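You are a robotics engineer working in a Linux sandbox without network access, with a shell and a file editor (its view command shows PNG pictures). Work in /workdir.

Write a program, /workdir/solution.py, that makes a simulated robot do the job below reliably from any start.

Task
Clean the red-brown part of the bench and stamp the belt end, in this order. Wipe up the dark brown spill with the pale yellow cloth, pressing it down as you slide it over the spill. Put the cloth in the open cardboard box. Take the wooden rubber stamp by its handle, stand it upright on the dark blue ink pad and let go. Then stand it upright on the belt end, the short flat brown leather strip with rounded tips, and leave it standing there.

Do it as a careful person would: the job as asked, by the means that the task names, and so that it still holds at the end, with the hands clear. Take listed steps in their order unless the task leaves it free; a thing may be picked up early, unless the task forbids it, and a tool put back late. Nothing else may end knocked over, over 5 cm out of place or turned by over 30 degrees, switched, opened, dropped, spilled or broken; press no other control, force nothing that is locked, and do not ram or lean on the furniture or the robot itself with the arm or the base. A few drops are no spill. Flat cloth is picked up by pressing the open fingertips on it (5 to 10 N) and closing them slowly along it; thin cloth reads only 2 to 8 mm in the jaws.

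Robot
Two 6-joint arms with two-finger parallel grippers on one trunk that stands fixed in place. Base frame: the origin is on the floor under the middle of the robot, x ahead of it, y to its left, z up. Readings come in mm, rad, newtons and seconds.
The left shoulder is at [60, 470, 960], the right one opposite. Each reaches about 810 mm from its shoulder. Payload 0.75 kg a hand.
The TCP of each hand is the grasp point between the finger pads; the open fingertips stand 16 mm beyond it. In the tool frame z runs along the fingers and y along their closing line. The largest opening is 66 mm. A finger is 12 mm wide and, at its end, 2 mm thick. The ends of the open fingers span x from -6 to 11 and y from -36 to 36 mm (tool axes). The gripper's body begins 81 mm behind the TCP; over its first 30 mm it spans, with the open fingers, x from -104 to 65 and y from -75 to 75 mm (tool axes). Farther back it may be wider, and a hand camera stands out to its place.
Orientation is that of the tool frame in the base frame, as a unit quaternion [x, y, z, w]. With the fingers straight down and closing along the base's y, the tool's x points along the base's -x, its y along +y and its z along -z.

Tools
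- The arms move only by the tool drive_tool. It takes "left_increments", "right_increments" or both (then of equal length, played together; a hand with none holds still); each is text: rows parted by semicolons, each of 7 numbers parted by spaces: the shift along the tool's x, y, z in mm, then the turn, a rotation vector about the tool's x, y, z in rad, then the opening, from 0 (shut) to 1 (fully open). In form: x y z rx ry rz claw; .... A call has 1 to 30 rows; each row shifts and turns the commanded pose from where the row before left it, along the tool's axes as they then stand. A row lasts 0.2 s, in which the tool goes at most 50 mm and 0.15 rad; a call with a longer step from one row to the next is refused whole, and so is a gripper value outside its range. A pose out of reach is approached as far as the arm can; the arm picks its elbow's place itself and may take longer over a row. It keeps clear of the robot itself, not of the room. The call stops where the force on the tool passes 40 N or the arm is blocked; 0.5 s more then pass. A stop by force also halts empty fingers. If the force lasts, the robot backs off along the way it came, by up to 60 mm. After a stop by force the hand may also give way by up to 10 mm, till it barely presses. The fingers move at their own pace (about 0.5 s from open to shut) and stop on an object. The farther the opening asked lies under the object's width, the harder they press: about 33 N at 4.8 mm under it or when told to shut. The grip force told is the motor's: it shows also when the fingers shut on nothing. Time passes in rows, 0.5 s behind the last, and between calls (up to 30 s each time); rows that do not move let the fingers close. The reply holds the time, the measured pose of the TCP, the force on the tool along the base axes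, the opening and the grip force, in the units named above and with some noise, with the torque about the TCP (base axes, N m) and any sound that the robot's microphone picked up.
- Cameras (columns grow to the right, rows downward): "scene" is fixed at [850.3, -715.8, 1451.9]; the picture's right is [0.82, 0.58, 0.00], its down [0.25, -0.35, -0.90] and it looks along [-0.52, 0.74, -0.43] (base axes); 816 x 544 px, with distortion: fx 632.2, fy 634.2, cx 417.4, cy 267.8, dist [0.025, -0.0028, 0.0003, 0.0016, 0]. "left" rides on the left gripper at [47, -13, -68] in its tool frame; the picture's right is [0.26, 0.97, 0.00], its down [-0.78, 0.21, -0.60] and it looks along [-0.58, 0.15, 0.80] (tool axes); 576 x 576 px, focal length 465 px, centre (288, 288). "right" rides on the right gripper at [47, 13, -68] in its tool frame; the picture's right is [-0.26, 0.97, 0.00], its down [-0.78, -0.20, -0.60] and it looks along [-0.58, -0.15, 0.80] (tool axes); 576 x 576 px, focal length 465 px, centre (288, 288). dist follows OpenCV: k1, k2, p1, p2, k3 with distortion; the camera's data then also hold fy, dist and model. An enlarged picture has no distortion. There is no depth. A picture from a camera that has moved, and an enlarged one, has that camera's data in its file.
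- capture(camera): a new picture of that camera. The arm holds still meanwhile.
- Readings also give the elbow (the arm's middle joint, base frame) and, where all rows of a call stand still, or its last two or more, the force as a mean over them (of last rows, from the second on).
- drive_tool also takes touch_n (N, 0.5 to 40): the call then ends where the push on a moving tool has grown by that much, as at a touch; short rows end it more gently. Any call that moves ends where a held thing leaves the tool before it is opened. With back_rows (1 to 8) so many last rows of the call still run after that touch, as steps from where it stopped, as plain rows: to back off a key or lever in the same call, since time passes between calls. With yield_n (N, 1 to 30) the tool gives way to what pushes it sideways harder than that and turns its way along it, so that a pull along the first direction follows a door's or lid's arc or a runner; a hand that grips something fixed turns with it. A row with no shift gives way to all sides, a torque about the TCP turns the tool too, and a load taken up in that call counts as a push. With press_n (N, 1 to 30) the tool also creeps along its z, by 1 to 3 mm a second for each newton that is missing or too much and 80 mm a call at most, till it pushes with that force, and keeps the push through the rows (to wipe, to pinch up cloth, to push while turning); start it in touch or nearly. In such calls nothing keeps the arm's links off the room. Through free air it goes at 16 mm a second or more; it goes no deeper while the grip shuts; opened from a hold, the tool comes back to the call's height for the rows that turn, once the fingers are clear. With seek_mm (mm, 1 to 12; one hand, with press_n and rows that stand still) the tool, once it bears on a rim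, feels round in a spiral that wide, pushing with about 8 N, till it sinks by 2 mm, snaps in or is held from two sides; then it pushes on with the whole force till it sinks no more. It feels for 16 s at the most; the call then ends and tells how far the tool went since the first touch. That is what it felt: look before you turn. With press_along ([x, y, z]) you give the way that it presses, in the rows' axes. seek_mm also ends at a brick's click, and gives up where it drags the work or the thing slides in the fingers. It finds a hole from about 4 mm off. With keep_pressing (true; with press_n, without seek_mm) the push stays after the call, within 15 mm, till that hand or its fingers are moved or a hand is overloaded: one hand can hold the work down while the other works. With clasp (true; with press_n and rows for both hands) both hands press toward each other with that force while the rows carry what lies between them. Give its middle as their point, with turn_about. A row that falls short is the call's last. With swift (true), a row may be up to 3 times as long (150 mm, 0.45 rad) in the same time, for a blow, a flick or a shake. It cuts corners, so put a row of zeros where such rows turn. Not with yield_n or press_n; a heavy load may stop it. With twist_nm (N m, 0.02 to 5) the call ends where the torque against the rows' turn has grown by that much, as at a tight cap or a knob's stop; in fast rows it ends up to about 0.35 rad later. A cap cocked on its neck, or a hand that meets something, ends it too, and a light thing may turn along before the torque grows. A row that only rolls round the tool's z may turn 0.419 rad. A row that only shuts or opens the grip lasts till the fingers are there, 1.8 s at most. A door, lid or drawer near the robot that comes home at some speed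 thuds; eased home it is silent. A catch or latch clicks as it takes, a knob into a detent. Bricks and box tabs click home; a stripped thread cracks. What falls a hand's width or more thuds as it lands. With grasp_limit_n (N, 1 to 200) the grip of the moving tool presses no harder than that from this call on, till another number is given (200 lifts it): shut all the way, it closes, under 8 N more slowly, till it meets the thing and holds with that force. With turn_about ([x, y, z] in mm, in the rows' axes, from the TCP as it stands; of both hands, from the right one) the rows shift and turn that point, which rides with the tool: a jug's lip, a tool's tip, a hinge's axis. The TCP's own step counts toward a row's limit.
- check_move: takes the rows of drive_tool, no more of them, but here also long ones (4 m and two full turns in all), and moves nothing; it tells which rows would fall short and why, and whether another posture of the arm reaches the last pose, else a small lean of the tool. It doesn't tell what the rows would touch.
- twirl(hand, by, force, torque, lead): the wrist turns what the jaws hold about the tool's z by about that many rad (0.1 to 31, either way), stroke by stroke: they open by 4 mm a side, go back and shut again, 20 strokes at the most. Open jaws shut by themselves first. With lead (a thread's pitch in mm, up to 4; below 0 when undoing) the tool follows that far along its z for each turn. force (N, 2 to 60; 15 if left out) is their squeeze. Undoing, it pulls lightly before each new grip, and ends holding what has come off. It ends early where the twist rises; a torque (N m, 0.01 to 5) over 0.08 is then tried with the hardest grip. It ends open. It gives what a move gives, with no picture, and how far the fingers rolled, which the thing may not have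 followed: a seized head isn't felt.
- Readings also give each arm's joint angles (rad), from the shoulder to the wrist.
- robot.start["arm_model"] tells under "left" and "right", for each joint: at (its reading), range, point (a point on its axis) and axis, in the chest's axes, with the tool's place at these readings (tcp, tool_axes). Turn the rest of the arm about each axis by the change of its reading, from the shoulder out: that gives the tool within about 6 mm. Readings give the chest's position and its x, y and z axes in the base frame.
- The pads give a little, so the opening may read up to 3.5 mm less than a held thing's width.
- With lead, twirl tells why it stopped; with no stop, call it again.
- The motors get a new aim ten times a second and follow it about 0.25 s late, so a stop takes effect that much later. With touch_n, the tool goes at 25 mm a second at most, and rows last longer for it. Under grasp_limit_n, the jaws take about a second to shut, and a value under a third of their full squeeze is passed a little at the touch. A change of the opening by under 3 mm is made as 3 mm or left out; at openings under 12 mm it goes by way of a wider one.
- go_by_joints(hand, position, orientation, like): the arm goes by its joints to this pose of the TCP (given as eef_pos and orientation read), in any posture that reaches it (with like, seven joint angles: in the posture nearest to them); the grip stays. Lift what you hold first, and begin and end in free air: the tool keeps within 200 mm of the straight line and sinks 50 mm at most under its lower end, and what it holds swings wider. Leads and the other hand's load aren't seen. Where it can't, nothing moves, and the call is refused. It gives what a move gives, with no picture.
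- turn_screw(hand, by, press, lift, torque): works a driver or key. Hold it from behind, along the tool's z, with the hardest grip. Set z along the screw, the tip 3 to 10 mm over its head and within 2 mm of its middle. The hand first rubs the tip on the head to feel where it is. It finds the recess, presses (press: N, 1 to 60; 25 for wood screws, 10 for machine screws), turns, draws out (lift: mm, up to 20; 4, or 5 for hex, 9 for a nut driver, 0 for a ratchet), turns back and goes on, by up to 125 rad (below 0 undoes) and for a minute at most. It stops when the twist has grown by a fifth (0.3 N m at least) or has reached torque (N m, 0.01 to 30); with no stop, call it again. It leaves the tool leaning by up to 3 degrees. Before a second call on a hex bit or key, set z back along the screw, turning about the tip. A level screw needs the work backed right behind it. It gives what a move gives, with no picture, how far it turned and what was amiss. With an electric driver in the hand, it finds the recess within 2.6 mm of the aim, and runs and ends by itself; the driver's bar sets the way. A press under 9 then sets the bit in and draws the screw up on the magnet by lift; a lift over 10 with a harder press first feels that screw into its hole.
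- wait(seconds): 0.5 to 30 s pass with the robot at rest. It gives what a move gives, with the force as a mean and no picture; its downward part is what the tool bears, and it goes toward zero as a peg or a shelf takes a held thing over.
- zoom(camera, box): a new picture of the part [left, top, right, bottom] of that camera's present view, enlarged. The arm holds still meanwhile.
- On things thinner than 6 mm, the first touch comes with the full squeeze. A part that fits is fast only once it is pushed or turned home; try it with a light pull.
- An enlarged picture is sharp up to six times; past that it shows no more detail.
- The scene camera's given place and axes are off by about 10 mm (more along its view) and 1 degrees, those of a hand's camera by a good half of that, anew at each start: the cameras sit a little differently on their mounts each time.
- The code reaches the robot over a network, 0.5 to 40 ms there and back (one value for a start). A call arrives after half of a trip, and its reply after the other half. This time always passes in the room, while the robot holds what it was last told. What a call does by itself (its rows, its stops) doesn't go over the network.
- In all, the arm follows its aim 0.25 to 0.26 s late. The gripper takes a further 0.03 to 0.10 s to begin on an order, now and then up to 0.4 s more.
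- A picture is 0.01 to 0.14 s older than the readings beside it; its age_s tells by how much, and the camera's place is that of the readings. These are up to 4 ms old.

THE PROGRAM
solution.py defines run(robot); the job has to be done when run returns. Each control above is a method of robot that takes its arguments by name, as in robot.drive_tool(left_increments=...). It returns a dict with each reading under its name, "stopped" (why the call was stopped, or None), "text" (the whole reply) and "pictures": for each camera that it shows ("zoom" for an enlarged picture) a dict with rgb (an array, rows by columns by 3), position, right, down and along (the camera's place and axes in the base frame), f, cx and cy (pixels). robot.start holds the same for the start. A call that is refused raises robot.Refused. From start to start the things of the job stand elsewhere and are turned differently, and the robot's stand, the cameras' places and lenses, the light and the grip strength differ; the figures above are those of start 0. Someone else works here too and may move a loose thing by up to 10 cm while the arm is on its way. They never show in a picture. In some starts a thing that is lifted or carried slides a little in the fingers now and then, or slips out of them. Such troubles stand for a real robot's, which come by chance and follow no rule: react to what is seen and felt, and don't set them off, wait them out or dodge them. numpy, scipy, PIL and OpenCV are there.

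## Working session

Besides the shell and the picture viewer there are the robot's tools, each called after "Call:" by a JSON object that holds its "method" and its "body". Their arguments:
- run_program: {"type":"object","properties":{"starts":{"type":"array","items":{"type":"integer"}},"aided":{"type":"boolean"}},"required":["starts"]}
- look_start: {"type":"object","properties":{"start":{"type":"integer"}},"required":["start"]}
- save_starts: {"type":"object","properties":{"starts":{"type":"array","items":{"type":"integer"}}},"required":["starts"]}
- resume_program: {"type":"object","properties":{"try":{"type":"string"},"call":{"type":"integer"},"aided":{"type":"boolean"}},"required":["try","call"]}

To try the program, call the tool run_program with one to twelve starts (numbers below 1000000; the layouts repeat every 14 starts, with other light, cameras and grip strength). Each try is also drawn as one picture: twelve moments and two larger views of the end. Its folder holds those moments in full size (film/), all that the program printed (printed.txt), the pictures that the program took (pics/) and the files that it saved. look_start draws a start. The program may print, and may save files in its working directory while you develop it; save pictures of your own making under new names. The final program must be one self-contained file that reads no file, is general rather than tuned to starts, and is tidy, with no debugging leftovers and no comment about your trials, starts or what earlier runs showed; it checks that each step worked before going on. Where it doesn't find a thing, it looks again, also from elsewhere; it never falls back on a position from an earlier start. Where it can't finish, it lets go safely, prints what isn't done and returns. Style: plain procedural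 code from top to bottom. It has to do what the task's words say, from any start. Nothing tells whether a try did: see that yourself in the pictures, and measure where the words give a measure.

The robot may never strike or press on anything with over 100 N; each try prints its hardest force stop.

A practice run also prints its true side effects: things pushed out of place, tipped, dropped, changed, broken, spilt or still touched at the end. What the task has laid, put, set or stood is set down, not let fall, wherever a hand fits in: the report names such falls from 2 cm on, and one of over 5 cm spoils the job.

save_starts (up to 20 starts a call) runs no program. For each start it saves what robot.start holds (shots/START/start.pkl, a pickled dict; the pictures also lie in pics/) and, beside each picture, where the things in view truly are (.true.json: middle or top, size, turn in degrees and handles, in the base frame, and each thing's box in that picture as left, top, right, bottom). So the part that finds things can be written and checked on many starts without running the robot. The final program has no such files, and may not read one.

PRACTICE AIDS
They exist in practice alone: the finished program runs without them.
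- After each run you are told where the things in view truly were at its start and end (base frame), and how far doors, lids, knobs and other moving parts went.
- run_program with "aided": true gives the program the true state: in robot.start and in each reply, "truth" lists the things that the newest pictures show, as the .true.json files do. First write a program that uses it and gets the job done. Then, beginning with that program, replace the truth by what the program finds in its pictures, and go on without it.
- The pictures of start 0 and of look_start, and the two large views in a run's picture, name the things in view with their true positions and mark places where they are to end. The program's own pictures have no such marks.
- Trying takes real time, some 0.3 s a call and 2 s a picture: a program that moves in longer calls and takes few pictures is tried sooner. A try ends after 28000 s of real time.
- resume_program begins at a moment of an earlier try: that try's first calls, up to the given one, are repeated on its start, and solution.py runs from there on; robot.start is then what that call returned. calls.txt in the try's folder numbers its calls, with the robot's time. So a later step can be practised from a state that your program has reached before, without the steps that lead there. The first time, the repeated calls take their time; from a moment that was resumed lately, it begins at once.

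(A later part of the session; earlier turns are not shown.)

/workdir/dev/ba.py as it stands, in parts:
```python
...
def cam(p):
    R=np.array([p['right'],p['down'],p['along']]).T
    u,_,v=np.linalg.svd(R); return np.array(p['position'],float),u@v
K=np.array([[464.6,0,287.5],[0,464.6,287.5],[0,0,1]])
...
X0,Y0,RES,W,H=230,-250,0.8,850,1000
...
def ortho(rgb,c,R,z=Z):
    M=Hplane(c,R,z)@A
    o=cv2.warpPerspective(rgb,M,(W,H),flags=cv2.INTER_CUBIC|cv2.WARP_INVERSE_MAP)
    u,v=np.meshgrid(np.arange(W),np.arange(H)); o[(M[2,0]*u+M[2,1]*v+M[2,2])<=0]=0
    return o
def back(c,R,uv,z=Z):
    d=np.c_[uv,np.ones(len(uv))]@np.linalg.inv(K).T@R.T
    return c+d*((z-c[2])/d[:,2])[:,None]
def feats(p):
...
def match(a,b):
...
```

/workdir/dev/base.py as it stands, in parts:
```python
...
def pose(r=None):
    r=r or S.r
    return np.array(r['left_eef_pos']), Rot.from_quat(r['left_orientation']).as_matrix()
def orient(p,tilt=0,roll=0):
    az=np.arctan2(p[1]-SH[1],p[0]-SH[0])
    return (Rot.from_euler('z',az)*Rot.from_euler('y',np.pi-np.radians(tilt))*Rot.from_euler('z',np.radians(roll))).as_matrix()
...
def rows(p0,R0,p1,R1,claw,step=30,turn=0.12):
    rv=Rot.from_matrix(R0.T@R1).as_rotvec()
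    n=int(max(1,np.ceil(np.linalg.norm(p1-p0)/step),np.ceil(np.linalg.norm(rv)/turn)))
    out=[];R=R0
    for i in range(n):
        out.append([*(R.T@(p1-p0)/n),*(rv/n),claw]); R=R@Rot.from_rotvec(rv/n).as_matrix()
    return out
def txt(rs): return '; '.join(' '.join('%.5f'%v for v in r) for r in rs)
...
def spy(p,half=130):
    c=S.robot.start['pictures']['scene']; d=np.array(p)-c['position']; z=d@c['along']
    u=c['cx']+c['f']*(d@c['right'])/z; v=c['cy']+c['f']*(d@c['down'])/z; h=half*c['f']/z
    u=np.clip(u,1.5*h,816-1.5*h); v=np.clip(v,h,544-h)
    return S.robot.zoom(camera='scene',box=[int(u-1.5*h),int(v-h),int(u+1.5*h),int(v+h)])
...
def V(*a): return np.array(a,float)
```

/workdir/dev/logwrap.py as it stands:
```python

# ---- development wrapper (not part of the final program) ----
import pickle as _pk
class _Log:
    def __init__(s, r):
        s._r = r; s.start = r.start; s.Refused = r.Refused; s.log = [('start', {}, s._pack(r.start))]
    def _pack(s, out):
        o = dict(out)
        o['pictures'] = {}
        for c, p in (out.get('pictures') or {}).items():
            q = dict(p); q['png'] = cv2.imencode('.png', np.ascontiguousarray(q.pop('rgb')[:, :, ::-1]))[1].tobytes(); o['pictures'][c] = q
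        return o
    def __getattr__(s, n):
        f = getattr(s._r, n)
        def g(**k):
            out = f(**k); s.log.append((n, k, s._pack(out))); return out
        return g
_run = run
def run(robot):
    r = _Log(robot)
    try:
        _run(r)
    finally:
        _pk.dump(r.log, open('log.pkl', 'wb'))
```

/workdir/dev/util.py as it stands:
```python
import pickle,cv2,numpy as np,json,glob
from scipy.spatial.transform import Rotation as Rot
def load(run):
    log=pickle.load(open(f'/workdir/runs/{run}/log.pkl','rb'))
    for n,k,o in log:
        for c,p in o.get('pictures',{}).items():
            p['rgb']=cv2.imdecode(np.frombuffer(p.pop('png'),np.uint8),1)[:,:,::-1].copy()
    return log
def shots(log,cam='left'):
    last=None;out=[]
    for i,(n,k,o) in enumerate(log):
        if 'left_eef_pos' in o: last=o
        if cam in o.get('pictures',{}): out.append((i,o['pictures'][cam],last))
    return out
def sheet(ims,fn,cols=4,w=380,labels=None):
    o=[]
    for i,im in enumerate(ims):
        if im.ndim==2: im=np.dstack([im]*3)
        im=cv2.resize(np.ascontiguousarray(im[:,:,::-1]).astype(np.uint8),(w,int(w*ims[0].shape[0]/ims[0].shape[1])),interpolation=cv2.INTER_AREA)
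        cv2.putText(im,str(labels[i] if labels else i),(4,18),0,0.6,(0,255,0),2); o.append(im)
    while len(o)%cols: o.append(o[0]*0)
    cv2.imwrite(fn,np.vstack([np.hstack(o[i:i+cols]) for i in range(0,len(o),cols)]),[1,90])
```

View /workdir/dev/a.jpg

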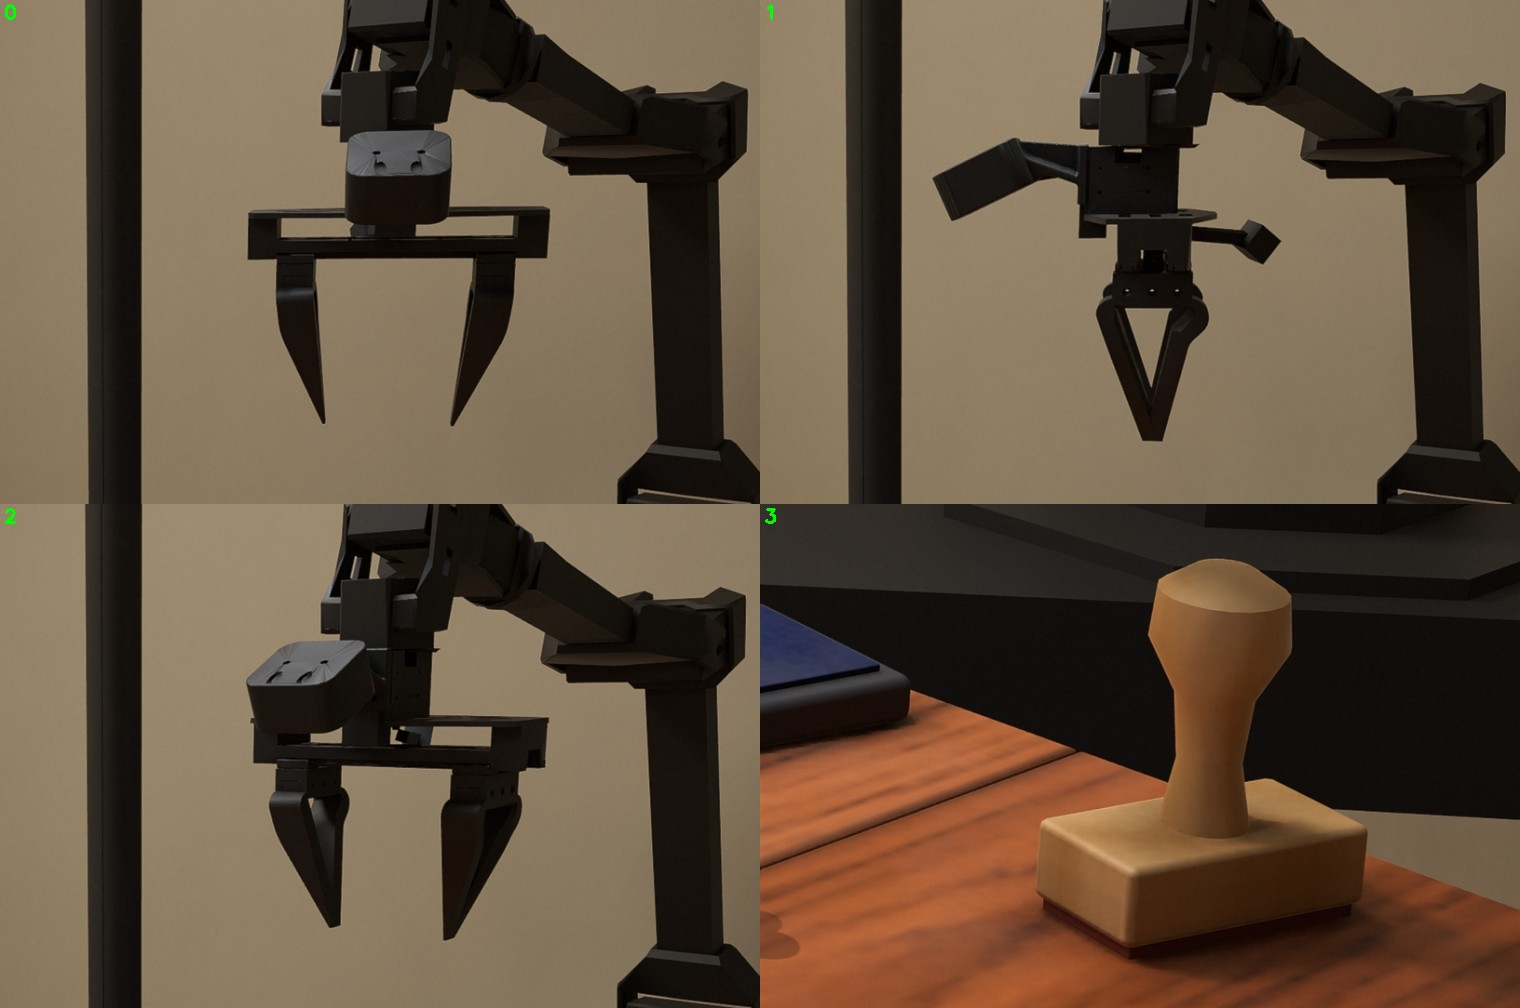

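View /workdir/dev/b.jpg

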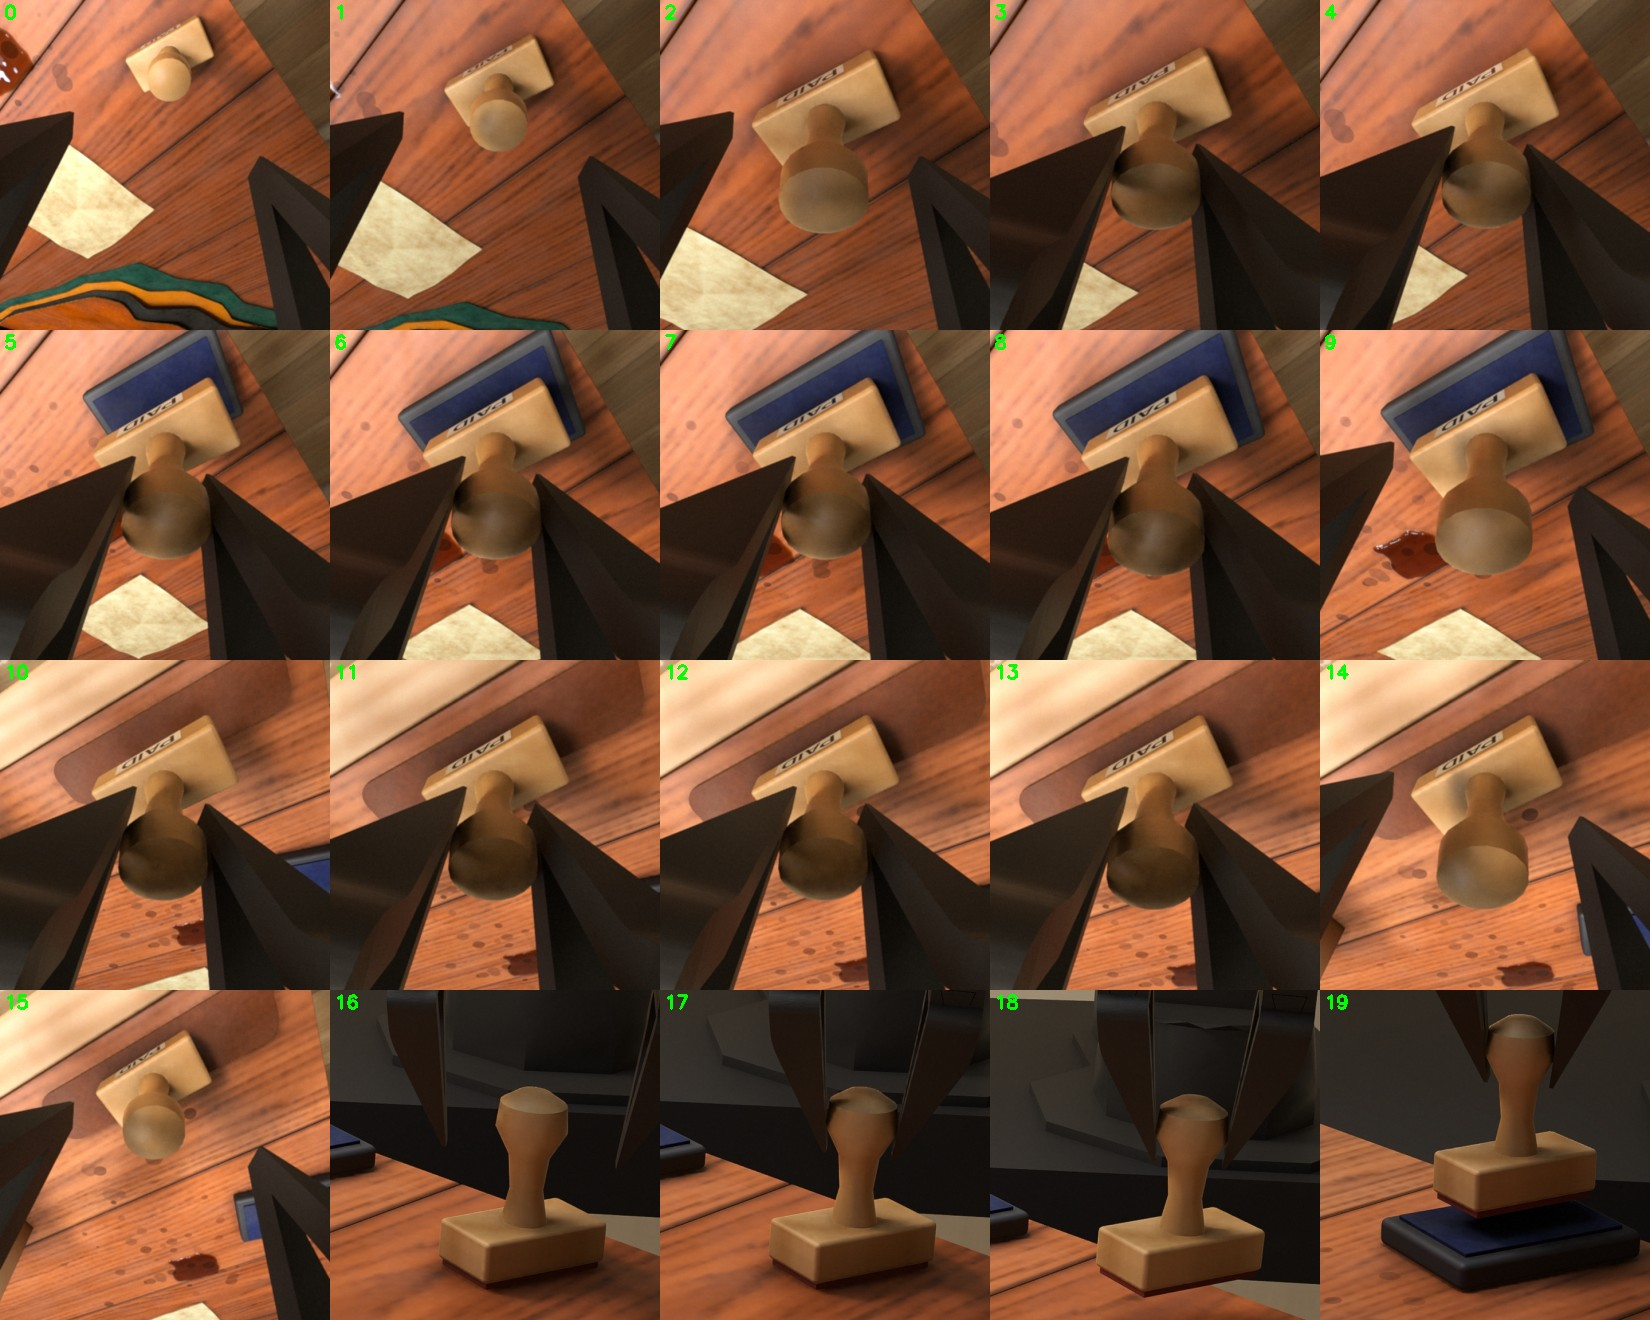

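```bash
cd /workdir/dev
python3 -c "
from util import *
out=[]
for run in ['003_start0','003_start1']:
    S=shots(load(run))
    m=np.max([s[1]['rgb'] for s in S[:23]],0)
    m=(255*(m/255.)**0.7).astype(np.uint8)
    out.append(np.hstack([m,cv2.resize(m[150:270,60:180],(576,576),interpolation=cv2.INTER_CUBIC),cv2.resize(m[220:340,430:550],(576,576),interpolation=cv2.INTER_CUBIC)]))
cv2.imwrite('a.jpg',np.vstack(out)[:,:,::-1])
"
cat > par.py <<'EOF'
from ba import *
SH=np.array([60,470,960.])
Mp=np.array([47.5,-12.7,-67.7]); al=np.array([-0.5767,0.1527,0.8026]); ri=np.array([0.256,0.9667,0]); ri-=al*(ri@al); al/=np.linalg.norm(al); ri/=np.linalg.norm(ri)
MR=np.array([ri,np.cross(al,ri),al]).T
def jac(p,R):
    w=p-200*R[:,2]; d=w-SH; u=d*[1,1,0]; u/=np.linalg.norm(u); n=np.array([-u[1],u[0],0]); L=np.linalg.norm(d)
    a=np.arccos(np.clip((306**2+L*L-300**2)/(2*306*L),-1,1)); e=SH+306*Rot.from_rotvec(-a*n).apply(d/L)
    f=(w-e)/np.linalg.norm(w-e); k=np.cross(f,R[:,2]); k/=np.linalg.norm(k)
    ax=[(np.array([0,0,1.]),SH),(n,SH),(n,e),(f,w),(k,w),(R[:,2],w)]
    cols=[np.r_[np.cross(a,p-o),a] for a,o in ax]
    cols+=[cols[1]*((w-SH)@u-450)/200,cols[2]*((p-e)@u-280)/100,cols[4]*(R[:,2]@u),np.r_[np.cross(u,p-SH),u]]
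    return np.array(cols).T
if __name__=='__main__':
  for run in sys.argv[1:]:
    S=shots(load(run))[:23]
    F=[feats(s[1]) for s in S]; C=[cam(s[1]) for s in S]
    M={}
    for i in range(len(S)):
        for j in range(i):
            m=match(F[i],F[j])
            if m and m[2]>30: M[i,j]=m
    T=[(c-R@MR.T@Mp,R@MR.T) for c,R in C]; J=[jac(*t) for t in T]
    def cams(x):
        o=[]
        for (p,R),j in zip(T,J):
            e=j@np.radians(x[:10]); R2=Rot.from_rotvec(e[3:]).as_matrix()@R
            o.append((p+e[:3]+R2@(Mp+x[10:13])-[0,0,x[16]],R2@Rot.from_rotvec(np.radians(x[13:16])).as_matrix()@MR))
        return o
    for extra in (1e-4,1):
        sig=np.array([.5,1,1,2,2,2,extra,extra,extra,extra*.3,5,5,5,.6,.6,.6,20])
        def res(x):
            cs=cams(x); r=[x/sig]
            for (i,j),(a,b,_) in M.items():
                P=back(*cs[i],a); q=(P-cs[j][0])@cs[j][1]@K.T; r.append((q[:,:2]/q[:,2:]-b).ravel()/3)
            return np.concatenate(r)
        s=least_squares(res,np.zeros(17),x_scale=sig,loss='soft_l1',max_nfev=20); r=res(s.x)[17:]*3
        print(run,'median',np.median(abs(r)).round(2),'p90',np.percentile(abs(r),90).round(2),'\n joints',s.x[:10].round(2),'mount',s.x[10:16].round(2),'dz',s.x[16].round(1))
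    cs=cams(s.x); pickle.dump(cs,open(f'par_{run}.pkl','wb'))
    for i,((p,R),j) in enumerate(zip(T,J)):
        if i%4==0: e=j@np.radians(s.x[:10]); print('   ',p.round(),e[:3].round(1),np.degrees(e[3:]).round(1))
    o=ortho(S[3][1]['rgb'],*cs[3]).astype(float)+1
    m=((o[...,1]/o[...,0]>0.78)&(o[...,0]>150)).astype(np.uint8); n,l,stt,cen=cv2.connectedComponentsWithStats(m)
    print([( (cen[k]*RES+[X0,Y0]).round(1),stt[k,4]*RES**2) for k in range(1,n) if 12000<stt[k,4]*RES**2<22000])
EOF
python3 par.py 003_start0 003_start1
```

```text
003_start0 median 0.27 p90 0.72 
 joints [-0.12 -0.05  0.   -0.01  1.66  0.46  0.    0.    0.   -0.  ] mount [-0.46 -1.28  7.02  0.82 -0.01  1.58] dz 0.7
003_start0 median 0.27 p90 0.71 
 joints [-0.09 -0.1   0.04 -0.    1.65  0.71  0.02 -0.    0.06 -0.01] mount [-0.61 -1.47  7.34  0.82  0.01  1.35] dz 0.5
    [ 280.  217. 1143.] [-4.5  4.3  0.5] [ 1.2  1.1 -0.8]
    [ 402.  364. 1110.] [-6.   1.3  0.6] [ 0.4  1.5 -0.8]
    [ 324.  179. 1039.] [-4.5  4.1  0.6] [ 1.2  1.1 -0.8]
    [320. 179. 996.] [-4.5  4.1  0.5] [ 1.2  1.1 -0.8]
    [ 499.  337. 1027.] [-6.   1.   0.5] [ 0.4  1.5 -0.8]
    [ 517.   23. 1039.] [-4.1  2.6 -3. ] [ 1.5  0.9 -0.6]
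[(array([732.6, 221.2]), np.float64(19035.520000000004))]
003_start1 median 0.23 p90 0.65 
 joints [-0.4   0.09 -0.37  1.04  1.86  3.34 -0.   -0.    0.   -0.  ] mount [-0.11  1.72 -1.82 -0.03 -0.43  0.37] dz 1.7
003_start1 median 0.23 p90 0.64 
 joints [-0.3   0.11 -0.32  1.04  1.83  3.32  0.   -0.03  0.12 -0.  ] mount [-0.05  1.75 -1.64 -0.03 -0.44  0.38] dz 1.3
    [ 276.  221. 1172.] [-2.3  5.2  1. ] [ 1.8  0.4 -3.2]
    [ 399.  369. 1113.] [-4.5  3.2  1.1] [ 1.4  1.2 -3.4]
    [ 319.  185. 1042.] [-2.2  4.8  1.1] [ 1.8  0.4 -3.7]
    [317. 184. 998.] [-2.1  4.7  1. ] [ 1.9  0.3 -3.8]
    [ 497.  343. 1029.] [-4.6  2.6  0.8] [ 1.4  1.2 -3.6]
    [ 516.   30. 1037.] [-3.1  2.5 -2.6] [ 3.4 -1.  -2.8]
[(array([696.3, 242.2]), np.float64(14681.600000000002))]
```

View /workdir/dev/a.jpg

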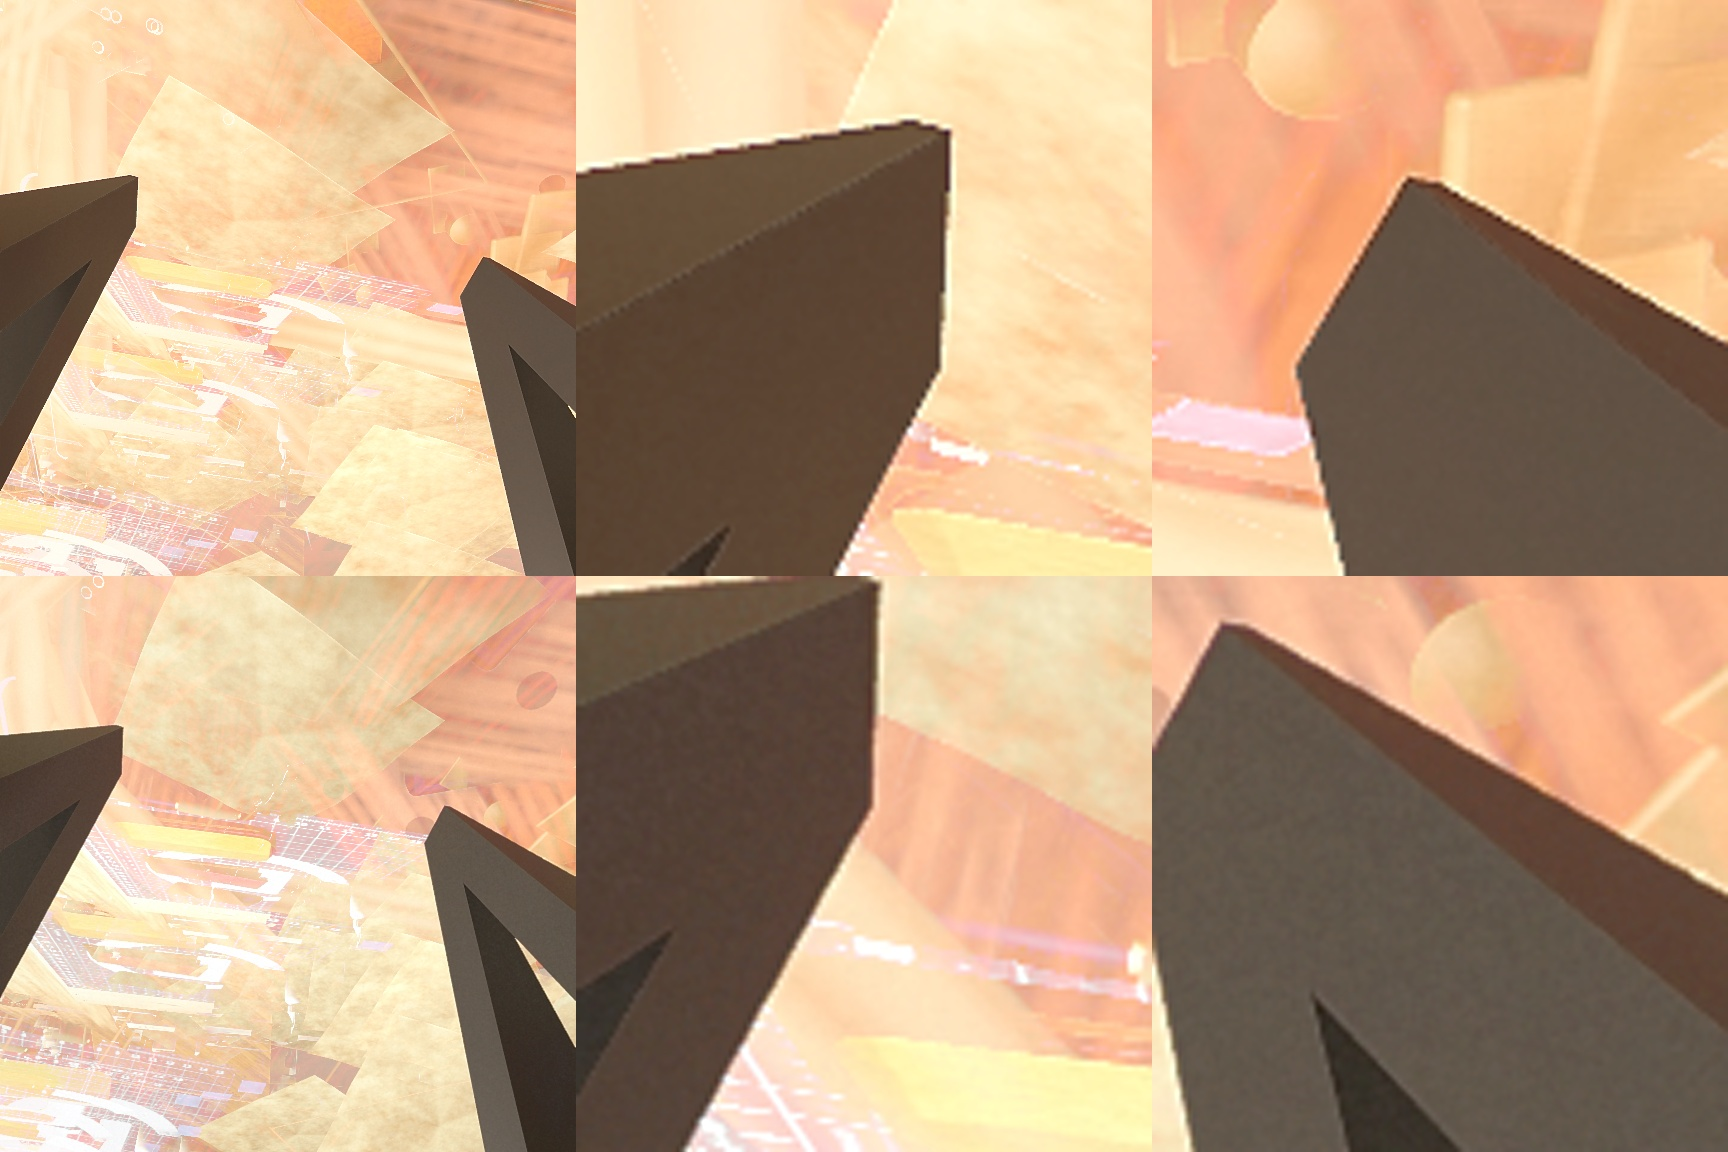

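```bash
cd /workdir
cat > dev/kin.py <<'EOF'
J6=[0,1,3,4,5,6]
def setup(robot):
    m=robot.start['arm_model']['left']; ch=np.array(robot.start['chest position'])
    S.q0=np.array(m['at'])[J6]; S.pt=np.array(m['point'])[J6]+ch; S.ax=np.array(m['axis'])[J6]; S.ax/=np.linalg.norm(S.ax,axis=1)[:,None]
    S.p0=np.array(m['tcp'])+ch; S.R0=Rot.from_matrix(np.array(m['tool_axes']).T).as_matrix()
def fk(q):
    R=np.eye(3);t=np.zeros(3);A=[];O=[]
    for a,o,d in zip(S.ax,S.pt,q-S.q0):
        A.append(R@a);O.append(R@o+t); E=cv2.Rodrigues(a*d)[0]; t=t+R@(o-E@o); R=R@E
    p=R@S.p0+t; A=np.array(A)
    return p,R@S.R0,np.vstack([np.cross(A,p-np.array(O)).T,A.T])
def ik(p,R,q):
    q=np.array(q,float)
    for i in range(40):
        a,B,J=fk(q); e=np.r_[p-a,Rot.from_matrix(R@B.T).as_rotvec()]
        d=np.linalg.solve(J,e); q+=d*min(1,0.3/(abs(d).max()+1e-12))
        if abs(d).max()<1e-7: break
    return q
def qread(r=None):
    r=r or S.r
    return ik(*pose(r),np.array(r['left_joint angles'])[J6])
EOF
cat > dev/exp4.py <<'EOF'
import pickle
def run(robot):
    S.robot=robot; S.r=robot.start; S.claw=1; setup(robot)
    p,R=pose(); rec=[]; rng=np.random.RandomState(1)
    def go(t,Rt,step=30):
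        nonlocal p,R
        S.r=robot.drive_tool(left_increments=txt(rows(p,R,t,Rt,1,step))); p,R=t,Rt
        q=qread(); a=(ik(p,R,q),q,np.r_[S.r['left_wrist_force'],S.r['left_wrist_torque']])
        rec.append(a)
    def polar(az,r,z): return V(60+r*np.cos(np.radians(az)),470+r*np.sin(np.radians(az)),z)
    for az,r,z,tilt,roll in [(-28,290,1180,0,0),(-52,300,1160,0,-10),(-47,430,1130,0,10),(-45,520,1110,25,0),(-35,440,1100,0,50),(-18,430,1120,-5,0),(-30,400,1090,0,-35)]:
        t=polar(az,r,z); go(t,orient(t,tilt,roll)); robot.capture(camera='left')
    t=polar(-20,250,1180); go(t,orient(t,0,0))
    robot.capture(camera='scene'); spy(V(540,120,900),230)
    if robot.start['pictures']['scene']['f']>700:
        for az,r,z,tilt in [(-50,440,1020,0),(-20,500,1030,0),(-30,660,1020,32),(-45,700,1040,45)]:
            c=polar(az,r,z)
            for k in range(25):
                t=c+rng.uniform(-1,1,3)*rng.choice([5,15,25])*V(.6,.6,1); go(t,orient(t,tilt+rng.uniform(-3,3),rng.uniform(-3,3)),rng.choice([5,30]))
        for k in range(4):
            t=polar(-30+5*k,450+20*k,1080-10*k); Rt=orient(t,0)
            S.r=robot.go_by_joints(hand='left',position=list(t),orientation=list(Rot.from_matrix(Rt).as_quat()),like=S.r['left_joint angles']); print(S.r['time'],np.round(pose()[0]-t,1),S.r['left_wrist_force'])
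            p,R=t,Rt; go(t,Rt);  print(np.round(pose()[0]-t,1))
    pickle.dump(rec,open('rec.pkl','wb'))
EOF
cat dev/base.py dev/kin.py dev/exp4.py dev/logwrap.py > solution.py
```

```text
(no output)
```

Call:
{"method": "run_program", "body": {"starts": [1,8,9]}}

```text
start 1: the program crashed; ended at 14 s after 18 calls; force stops 0; side effects: none; picture: runs/006_start1/film.png
truly, at the start (base frame, mm): polishing cloth middle [701.0, 259.0, 886.0], its own corners [[600.0, 256.0, 886.0], [702.0, 163.0, 886.0], [798.0, 261.0, 888.0], [697.0, 354.0, 886.0]], 100% lying open; offcut box middle [466.0, -12.0, 920.0], turned 35.0 degrees; rubber stamp middle [576.0, 348.0, 924.0], turned 41.0 degrees; ink pad middle [392.0, 206.0, 892.0], turned -70.0 degrees; belt end blank middle [325.0, 113.0, 887.0], turned -45.0 degrees
truly, at the end (base frame, mm): polishing cloth middle [701.0, 259.0, 886.0], its own corners [[600.0, 256.0, 886.0], [702.0, 163.0, 886.0], [798.0, 261.0, 888.0], [697.0, 354.0, 886.0]], 100% lying open; offcut box middle [466.0, -12.0, 920.0], turned 35.0 degrees; rubber stamp middle [576.0, 348.0, 924.0], turned 41.0 degrees; ink pad middle [392.0, 206.0, 892.0], turned -70.0 degrees; belt end blank middle [325.0, 113.0, 887.0], turned -45.0 degrees
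Traceback (most recent call last):
  File "solution.py", line 106, in run
    _run(r)
    ~~~~^^^
  File "solution.py", line 79, in run
    t=c+rng.uniform(-1,1,3)*rng.choice([5,15,25])*V(.6,.6,1); go(t,orient(t,tilt+rng.uniform(-3,3),rng.uniform(-3,3)),rng.choice([5,30]))
                                                              ~~^^^^^^^^^^^^^^^^^^^^^^^^^^^^^^^^^^^^^^^^^^^^^^^^^^^^^^^^^^^^^^^^^^^^^^^^^
  File "solution.py", line 67, in go
    S.r=robot.drive_tool(left_increments=txt(rows(p,R,t,Rt,1,step))); p,R=t,Rt
        ~~~~~~~~~~~~~~~~^^^^^^^^^^^^^^^^^^^^^^^^^^^^^^^^^^^^^^^^^^^^
  File "solution.py", line 100, in g
    out = f(**k); s.log.append((n, k, s._pack(out))); return out
Refused: the rows must be a list of 1 to 30 entries

start 8: the program crashed; ended at 15 s after 18 calls; force stops 0; side effects: none; picture: runs/006_start8/film.png
truly, at the start (base frame, mm): polishing cloth middle [701.0, 259.0, 886.0], its own corners [[600.0, 256.0, 886.0], [702.0, 163.0, 886.0], [798.0, 261.0, 888.0], [697.0, 354.0, 886.0]], 100% lying open; offcut box middle [535.0, -30.0, 920.0], turned -48.0 degrees; rubber stamp middle [511.0, 346.0, 924.0], turned 128.0 degrees; ink pad middle [371.0, 205.0, 892.0], turned -115.0 degrees; belt end blank middle [325.0, 113.0, 887.0], turned -45.0 degrees
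truly, at the end (base frame, mm): polishing cloth middle [701.0, 259.0, 886.0], its own corners [[600.0, 256.0, 886.0], [702.0, 163.0, 886.0], [798.0, 261.0, 888.0], [697.0, 354.0, 886.0]], 100% lying open; offcut box middle [535.0, -30.0, 920.0], turned -48.0 degrees; rubber stamp middle [511.0, 346.0, 924.0], turned 128.0 degrees; ink pad middle [371.0, 205.0, 892.0], turned -115.0 degrees; belt end blank middle [325.0, 113.0, 887.0], turned -45.0 degrees
Traceback (most recent call last):
  File "solution.py", line 106, in run
    _run(r)
    ~~~~^^^
  File "solution.py", line 79, in run
    t=c+rng.uniform(-1,1,3)*rng.choice([5,15,25])*V(.6,.6,1); go(t,orient(t,tilt+rng.uniform(-3,3),rng.uniform(-3,3)),rng.choice([5,30]))
                                                              ~~^^^^^^^^^^^^^^^^^^^^^^^^^^^^^^^^^^^^^^^^^^^^^^^^^^^^^^^^^^^^^^^^^^^^^^^^^
  File "solution.py", line 67, in go
    S.r=robot.drive_tool(left_increments=txt(rows(p,R,t,Rt,1,step))); p,R=t,Rt
        ~~~~~~~~~~~~~~~~^^^^^^^^^^^^^^^^^^^^^^^^^^^^^^^^^^^^^^^^^^^^
  File "solution.py", line 100, in g
    out = f(**k); s.log.append((n, k, s._pack(out))); return out
Refused: the rows must be a list of 1 to 30 entries

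start 9: the program crashed; ended at 14 s after 18 calls; force stops 0; side effects: none; picture: runs/006_start9/film.png
truly, at the start (base frame, mm): polishing cloth middle [701.0, 259.0, 886.0], its own corners [[600.0, 256.0, 886.0], [702.0, 163.0, 886.0], [798.0, 261.0, 888.0], [697.0, 354.0, 886.0]], 100% lying open; offcut box middle [523.0, -23.0, 920.0], turned -125.0 degrees; rubber stamp middle [506.0, 342.0, 924.0], turned -166.0 degrees; ink pad middle [409.0, 283.0, 892.0], turned 142.0 degrees; belt end blank middle [325.0, 113.0, 887.0], turned -45.0 degrees
truly, at the end (base frame, mm): polishing cloth middle [701.0, 259.0, 886.0], its own corners [[600.0, 256.0, 886.0], [702.0, 163.0, 886.0], [798.0, 261.0, 888.0], [697.0, 354.0, 886.0]], 100% lying open; offcut box middle [523.0, -23.0, 920.0], turned -125.0 degrees; rubber stamp middle [506.0, 342.0, 924.0], turned -166.0 degrees; ink pad middle [409.0, 283.0, 892.0], turned 142.0 degrees; belt end blank middle [325.0, 113.0, 887.0], turned -45.0 degrees
Traceback (most recent call last):
  File "solution.py", line 106, in run
    _run(r)
    ~~~~^^^
  File "solution.py", line 79, in run
    t=c+rng.uniform(-1,1,3)*rng.choice([5,15,25])*V(.6,.6,1); go(t,orient(t,tilt+rng.uniform(-3,3),rng.uniform(-3,3)),rng.choice([5,30]))
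                                                              ~~^^^^^^^^^^^^^^^^^^^^^^^^^^^^^^^^^^^^^^^^^^^^^^^^^^^^^^^^^^^^^^^^^^^^^^^^^
  File "solution.py", line 67, in go
    S.r=robot.drive_tool(left_increments=txt(rows(p,R,t,Rt,1,step))); p,R=t,Rt
        ~~~~~~~~~~~~~~~~^^^^^^^^^^^^^^^^^^^^^^^^^^^^^^^^^^^^^^^^^^^^
  File "solution.py", line 100, in g
    out = f(**k); s.log.append((n, k, s._pack(out))); return out
Refused: the rows must be a list of 1 to 30 entries
```

```bash
cd /workdir; sed -i 's/rng.choice(\[5,30\]))/rng.choice([5,30]) if k else 30)/' dev/exp4.py; cat dev/base.py dev/kin.py dev/exp4.py dev/logwrap.py > solution.py
```

```text
(no output)
```

Call:
{"method": "run_program", "body": {"starts": [1,8,9]}}

```text
start 1: the program ran to its end; ended at 128 s after 125 calls; force stops 0; side effects: none; picture: runs/007_start1/film.png
truly, at the start (base frame, mm): polishing cloth middle [701.0, 259.0, 886.0], its own corners [[600.0, 256.0, 886.0], [702.0, 163.0, 886.0], [798.0, 261.0, 888.0], [697.0, 354.0, 886.0]], 100% lying open; offcut box middle [466.0, -12.0, 920.0], turned 35.0 degrees; rubber stamp middle [576.0, 348.0, 924.0], turned 41.0 degrees; ink pad middle [392.0, 206.0, 892.0], turned -70.0 degrees; belt end blank middle [325.0, 113.0, 887.0], turned -45.0 degrees
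truly, at the end (base frame, mm): polishing cloth middle [701.0, 259.0, 886.0], its own corners [[600.0, 256.0, 886.0], [702.0, 163.0, 886.0], [798.0, 261.0, 888.0], [697.0, 354.0, 886.0]], 100% lying open; offcut box middle [466.0, -12.0, 920.0], turned 35.0 degrees; rubber stamp middle [576.0, 348.0, 924.0], turned 41.0 degrees; ink pad middle [392.0, 206.0, 892.0], turned -70.0 degrees; belt end blank middle [325.0, 113.0, 887.0], turned -45.0 degrees
truly, parts that move: sanding drum turns from 0 (shut) to 360 (open) degrees: 0 at the start, 0 to 0 on the way, 0 at the end; rotary tool switch slides from 0 (shut) to 7 (open) mm: 0 at the start, 0 to 0 on the way, 0 at the end
122.8 [  5.3  -4.1 -19. ] [18.7, -12.5, 6.6]
[  4.4  -3.3 -18.9]
124.4 [-2.5 -0.8 -6.1] [-20.2, 8.7, -10.1]
[-1.8 -0.4 -6.1]
126.0 [-1.5 -0.7 -6.6] [-22.6, 8.4, -10.5]
[-0.7 -0.5 -6.8]
127.6 [-1.3 -1.3 -6.5] [-26.2, 7.1, -12.3]
[-0.9 -1.  -6.4]

start 8: the program ran to its end; ended at 130 s after 125 calls; force stops 0; side effects: none; picture: runs/007_start8/film.png
truly, at the start (base frame, mm): polishing cloth middle [701.0, 259.0, 886.0], its own corners [[600.0, 256.0, 886.0], [702.0, 163.0, 886.0], [798.0, 261.0, 888.0], [697.0, 354.0, 886.0]], 100% lying open; offcut box middle [535.0, -30.0, 920.0], turned -48.0 degrees; rubber stamp middle [511.0, 346.0, 924.0], turned 128.0 degrees; ink pad middle [371.0, 205.0, 892.0], turned -115.0 degrees; belt end blank middle [325.0, 113.0, 887.0], turned -45.0 degrees
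truly, at the end (base frame, mm): polishing cloth middle [701.0, 259.0, 886.0], its own corners [[600.0, 256.0, 886.0], [702.0, 163.0, 886.0], [798.0, 261.0, 888.0], [697.0, 354.0, 886.0]], 100% lying open; offcut box middle [535.0, -30.0, 920.0], turned -48.0 degrees; rubber stamp middle [511.0, 346.0, 924.0], turned 128.0 degrees; ink pad middle [371.0, 205.0, 892.0], turned -115.0 degrees; belt end blank middle [325.0, 113.0, 887.0], turned -45.0 degrees; small leather offcut middle [589.0, -44.0, 890.0], turned -52.0 degrees
truly, parts that move: sanding drum turns from 0 (shut) to 360 (open) degrees: 0 at the start, 0 to 0 on the way, 0 at the end; rotary tool switch slides from 0 (shut) to 7 (open) mm: 0 at the start, 0 to 0 on the way, 0 at the end
124.2 [  5.3  -4.  -17.6] [18.9, -11.0, 6.2]
[  4.8  -3.6 -17.8]
125.8 [-1.8 -1.  -6.6] [-19.8, 8.3, -12.0]
[-1.   0.1 -6.5]
127.4 [-1.3 -1.3 -7. ] [-23.6, 8.3, -12.3]
[-0.8 -0.5 -6.9]
129.0 [-0.7 -0.9 -7.2] [-26.5, 7.2, -12.8]
[-0.3 -1.1 -7.2]

start 9: the program ran to its end; ended at 125 s after 125 calls; force stops 0; side effects: none; picture: runs/007_start9/film.png
truly, at the start (base frame, mm): polishing cloth middle [701.0, 259.0, 886.0], its own corners [[600.0, 256.0, 886.0], [702.0, 163.0, 886.0], [798.0, 261.0, 888.0], [697.0, 354.0, 886.0]], 100% lying open; offcut box middle [523.0, -23.0, 920.0], turned -125.0 degrees; rubber stamp middle [506.0, 342.0, 924.0], turned -166.0 degrees; ink pad middle [409.0, 283.0, 892.0], turned 142.0 degrees; belt end blank middle [325.0, 113.0, 887.0], turned -45.0 degrees
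truly, at the end (base frame, mm): polishing cloth middle [701.0, 259.0, 886.0], its own corners [[600.0, 256.0, 886.0], [702.0, 163.0, 886.0], [798.0, 261.0, 888.0], [697.0, 354.0, 886.0]], 100% lying open; offcut box middle [523.0, -23.0, 920.0], turned -125.0 degrees; rubber stamp middle [506.0, 342.0, 924.0], turned -166.0 degrees; ink pad middle [409.0, 283.0, 892.0], turned 142.0 degrees; belt end blank middle [325.0, 113.0, 887.0], turned -45.0 degrees; small leather offcut middle [471.0, -43.0, 890.0], turned -124.0 degrees
truly, parts that move: sanding drum turns from 0 (shut) to 360 (open) degrees: 0 at the start, 0 to 0 on the way, 0 at the end; rotary tool switch slides from 0 (shut) to 7 (open) mm: 0 at the start, 0 to 0 on the way, 0 at the end
120.1 [  4.6  -3.8 -19.1] [15.0, -9.5, 3.0]
[  3.2  -3.  -19. ]
121.6 [-1.9 -0.8 -5.3] [-19.9, 9.8, -10.5]
[-1.  -1.  -5.3]
123.1 [-1.5 -0.8 -5.5] [-22.0, 7.8, -10.9]
[-0.6 -0.6 -5.7]
124.7 [-1.1 -0.9 -5.9] [-26.1, 6.3, -12.3]
[-0.8 -0.5 -5.9]
```

```bash
cd /workdir/dev; python3 -c "
import pickle,numpy as np
np.set_printoptions(suppress=True,linewidth=200,precision=2)
for s in (1,8,9):
    rec=pickle.load(open(f'../runs/007_start{s}/rec.pkl','rb'))
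    qc=np.array([r[0] for r in rec]);q=np.array([r[1] for r in rec]);dq=np.diff(q,axis=0,prepend=q[:1]);lag=(qc-q)*1000
    print('start',s)
    for g in range(4):
        sl=slice(8+25*g,8+25*g+25); o=''
        for j in range(6):
            up=lag[sl,j][dq[sl,j]>0.008]; dn=lag[sl,j][dq[sl,j]<-0.008]
            o+=' | %5.1f(%3.1f) %5.1f(%3.1f)'%(up.mean(),up.std(),dn.mean(),dn.std())
        print(o)
    if s==1:
        for i in range(33,50): print(dq[i]*1000,lag[i],rec[i][2])
" 2>/dev/null
```

```text
start 1
 |   3.1(2.0)  -3.5(2.3) |   7.2(3.5) -31.3(1.6) |  10.1(3.7)  -7.6(6.6) |   nan(nan)   nan(nan) |   3.8(4.5)  -8.0(3.3) |   3.5(3.4)  -4.1(2.9)
 |   4.8(1.8)   0.8(0.8) |   4.9(3.6) -39.2(2.1) |  11.6(7.0)  -3.1(6.6) |   nan(nan)   nan(nan) |  -0.6(5.9)  -9.2(5.5) |   2.8(2.0)  -4.6(2.1)
 |   1.4(0.6)  -2.5(2.5) |  13.6(18.4) -13.5(42.9) | -37.5(85.0) -34.0(39.5) |   nan(nan)   nan(nan) |  17.8(18.3)  15.5(43.4) |  -3.1(3.5)  -6.2(3.6)
 |  -1.8(1.3)  -5.7(1.7) |  78.3(90.7)  29.6(16.9) | -169.9(98.7) -204.6(143.6) |   3.3(0.0)   9.6(0.0) | 131.3(82.6)  98.3(28.5) | -18.7(3.0) -28.2(6.0)
[-507.36  172.84 -361.28    5.16  133.32   -7.13] [ 2.19  8.96 -7.1  -4.03 -4.29  8.08] [-20.2    8.5   -9.6   -0.04  -0.37   0.02]
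[-20.3   37.   -10.82   1.97   4.23 -36.24] [ 1.35  7.58 -7.83 -6.05  0.8  -3.61] [-21.8    7.4   -9.5   -0.15  -0.39   0.01]
[ -7.22  31.25 -14.53   1.9   -4.9   17.23] [  1.18   2.82   2.01  -7.92 -14.67   6.4 ] [-20.4    7.    -6.8    0.09   0.37  -0.02]
[ 14.76   7.09 -21.27   1.31   9.88  -7.37] [ 7.42  0.4   4.72 -9.26 -4.86 -4.71] [-4.5   3.    0.2   0.11  0.16  0.02]
[  9.53   8.62 -98.92  -1.21  84.15  48.92] [  6.51   0.41   8.76  -8.01 -11.01   2.4 ] [-17.8    7.4   -7.8   -0.13  -0.22  -0.01]
[ -7.07   1.48  99.83   0.89 -50.5  -38.15] [  1.31 -12.    13.14  -8.93  -8.09  -4.39] [ 9.6  -4.3   5.3   0.1   0.29  0.01]
[-21.09  -2.32  -0.29   0.68 -39.98 -12.96] [ -0.39   1.04 -16.1   -9.61  -6.03  -5.33] [-14.7    4.1   -6.6    0.07   0.37   0.02]
[  5.9    1.67   1.98   0.99  16.51 -22.56] [  6.66 -35.58  13.39 -10.62  -6.67  -1.28] [24.8  -7.6   6.1   0.01 -0.09  0.04]
[  9.69  28.23 -48.77  -2.88  12.72  44.05] [  2.41   7.43 -11.19  -7.71   6.48   3.15] [-22.7    9.    -8.9   -0.25  -0.3   -0.02]
[  0.26  -0.7    4.67   0.2   24.44 -38.09] [ -0.04 -39.42   5.01  -7.95   8.21  -8.74] [24.8  -9.3   4.4  -0.14 -0.34  0.03]
[  21.88   20.48 -120.8    -1.55  112.75   -4.33] [ 2.3   5.28 -7.35 -6.41  2.52 -2.81] [-24.4    9.5  -11.    -0.22  -0.33   0.01]
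[-23.34   0.94  79.15   1.85 -66.21  11.03] [ -0.09 -29.21  17.15  -8.24 -12.83   0.67] [22.1  -7.5   7.5   0.25  0.34 -0.03]
[ -0.3    0.64 -39.98  -0.61  37.41 -10.32] [  1.76 -10.99  -1.66  -7.65   0.9   -5.37] [-16.     4.7   -9.3   -0.04  -0.4    0.06]
[ -11.94  -72.58  187.69    0.52 -188.31   60.32] [  0.43 -41.66  19.19  -8.08 -13.06   2.58] [24.5  -9.7   6.3   0.16  0.37 -0.02]
[   5.5    50.82 -190.18    0.08  176.01  -43.83] [  6.73   8.34 -13.4   -8.23   7.74  -6.08] [-22.6    8.7   -9.8   -0.04  -0.25   0.02]
[ -2.13 -27.65 124.06   0.5  -80.28   5.08] [  1.83 -36.76   5.47  -8.71  -1.51   3.08] [25.8  -9.5   7.2   0.06  0.29 -0.01]
[-15.85 -17.18  -4.18   0.61 -25.3    8.89] [  1.25 -40.77   8.66  -9.31 -12.     1.98] [11.2  -4.6  -0.9   0.15  0.35 -0.06]
start 8
 |  -0.3(1.9)  -6.2(1.3) |   4.4(2.1) -31.4(1.8) |  10.5(3.6)  -7.2(4.3) |   nan(nan)   nan(nan) |   2.7(3.8)  -8.2(3.5) |  -0.2(3.8)  -7.9(2.9)
 |   2.2(1.0)  -3.2(0.8) |   1.2(2.6) -37.2(2.1) |  14.3(3.3)  -1.5(5.0) |   nan(nan)   nan(nan) |  -1.8(4.1) -11.8(2.7) |  -0.3(1.5)  -5.0(2.3)
 |   1.3(0.4)  -2.9(1.3) |  18.2(43.4)   2.0(38.7) | -63.8(94.6) -64.3(78.1) |   nan(nan)   nan(nan) |  41.4(41.0)  32.4(52.8) | -21.1(2.6) -23.1(7.3)
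 |  -2.9(2.0)  -6.5(0.2) |  99.9(101.6)  25.1(21.7) | -143.8(40.6) -246.4(162.4) |  22.1(0.0)  26.7(5.8) | 159.4(90.0) 116.0(34.1) | -42.4(5.8) -53.6(6.0)
start 9
 |   3.2(1.4)  -4.5(1.2) |   6.6(4.4) -33.1(1.1) |  12.1(2.4)  -6.8(5.0) |   nan(nan)   nan(nan) |   3.6(3.9)  -9.2(2.8) |   0.4(4.0)  -6.3(2.6)
 |   4.4(1.1)  -0.8(1.0) |   5.7(3.3) -41.8(3.5) |  13.3(4.9)  -6.3(6.5) |   nan(nan)   nan(nan) |   2.3(5.2) -11.4(3.9) |   1.4(2.9)  -6.8(2.0)
 |   4.1(0.0)   0.1(1.0) |  41.7(43.3)  -1.7(32.4) | -63.5(77.5) -97.3(72.0) |   nan(nan)   nan(nan) |  59.0(34.1)  41.1(36.9) | -18.2(3.7) -22.2(7.8)
 |   0.3(2.2)  -4.9(0.3) | 107.8(103.8)  25.6(22.7) | -157.2(56.6) -206.8(155.6) |  11.6(0.0)  19.8(3.0) | 118.7(62.8) 114.1(32.0) | -40.1(4.2) -51.7(8.3)
```

```bash
cd /workdir; sed -i "s/if robot.start\['pictures'\]\['scene'\]\['f'\]>700:/if False:/" dev/exp4.py; cat dev/base.py dev/kin.py dev/exp4.py dev/logwrap.py > solution.py; cd dev; python3 -c "
from util import *
ims=[]
for r in ['007_start1','007_start9']:
    L=load(r); ims+=[s[1]['rgb'] for s in shots(L)]+[shots(L,'scene')[1][1]['rgb'],shots(L,'zoom')[0][1]['rgb']]
sheet(ims,'a.jpg',cols=5,w=330)"
```

```text
(no output)
```

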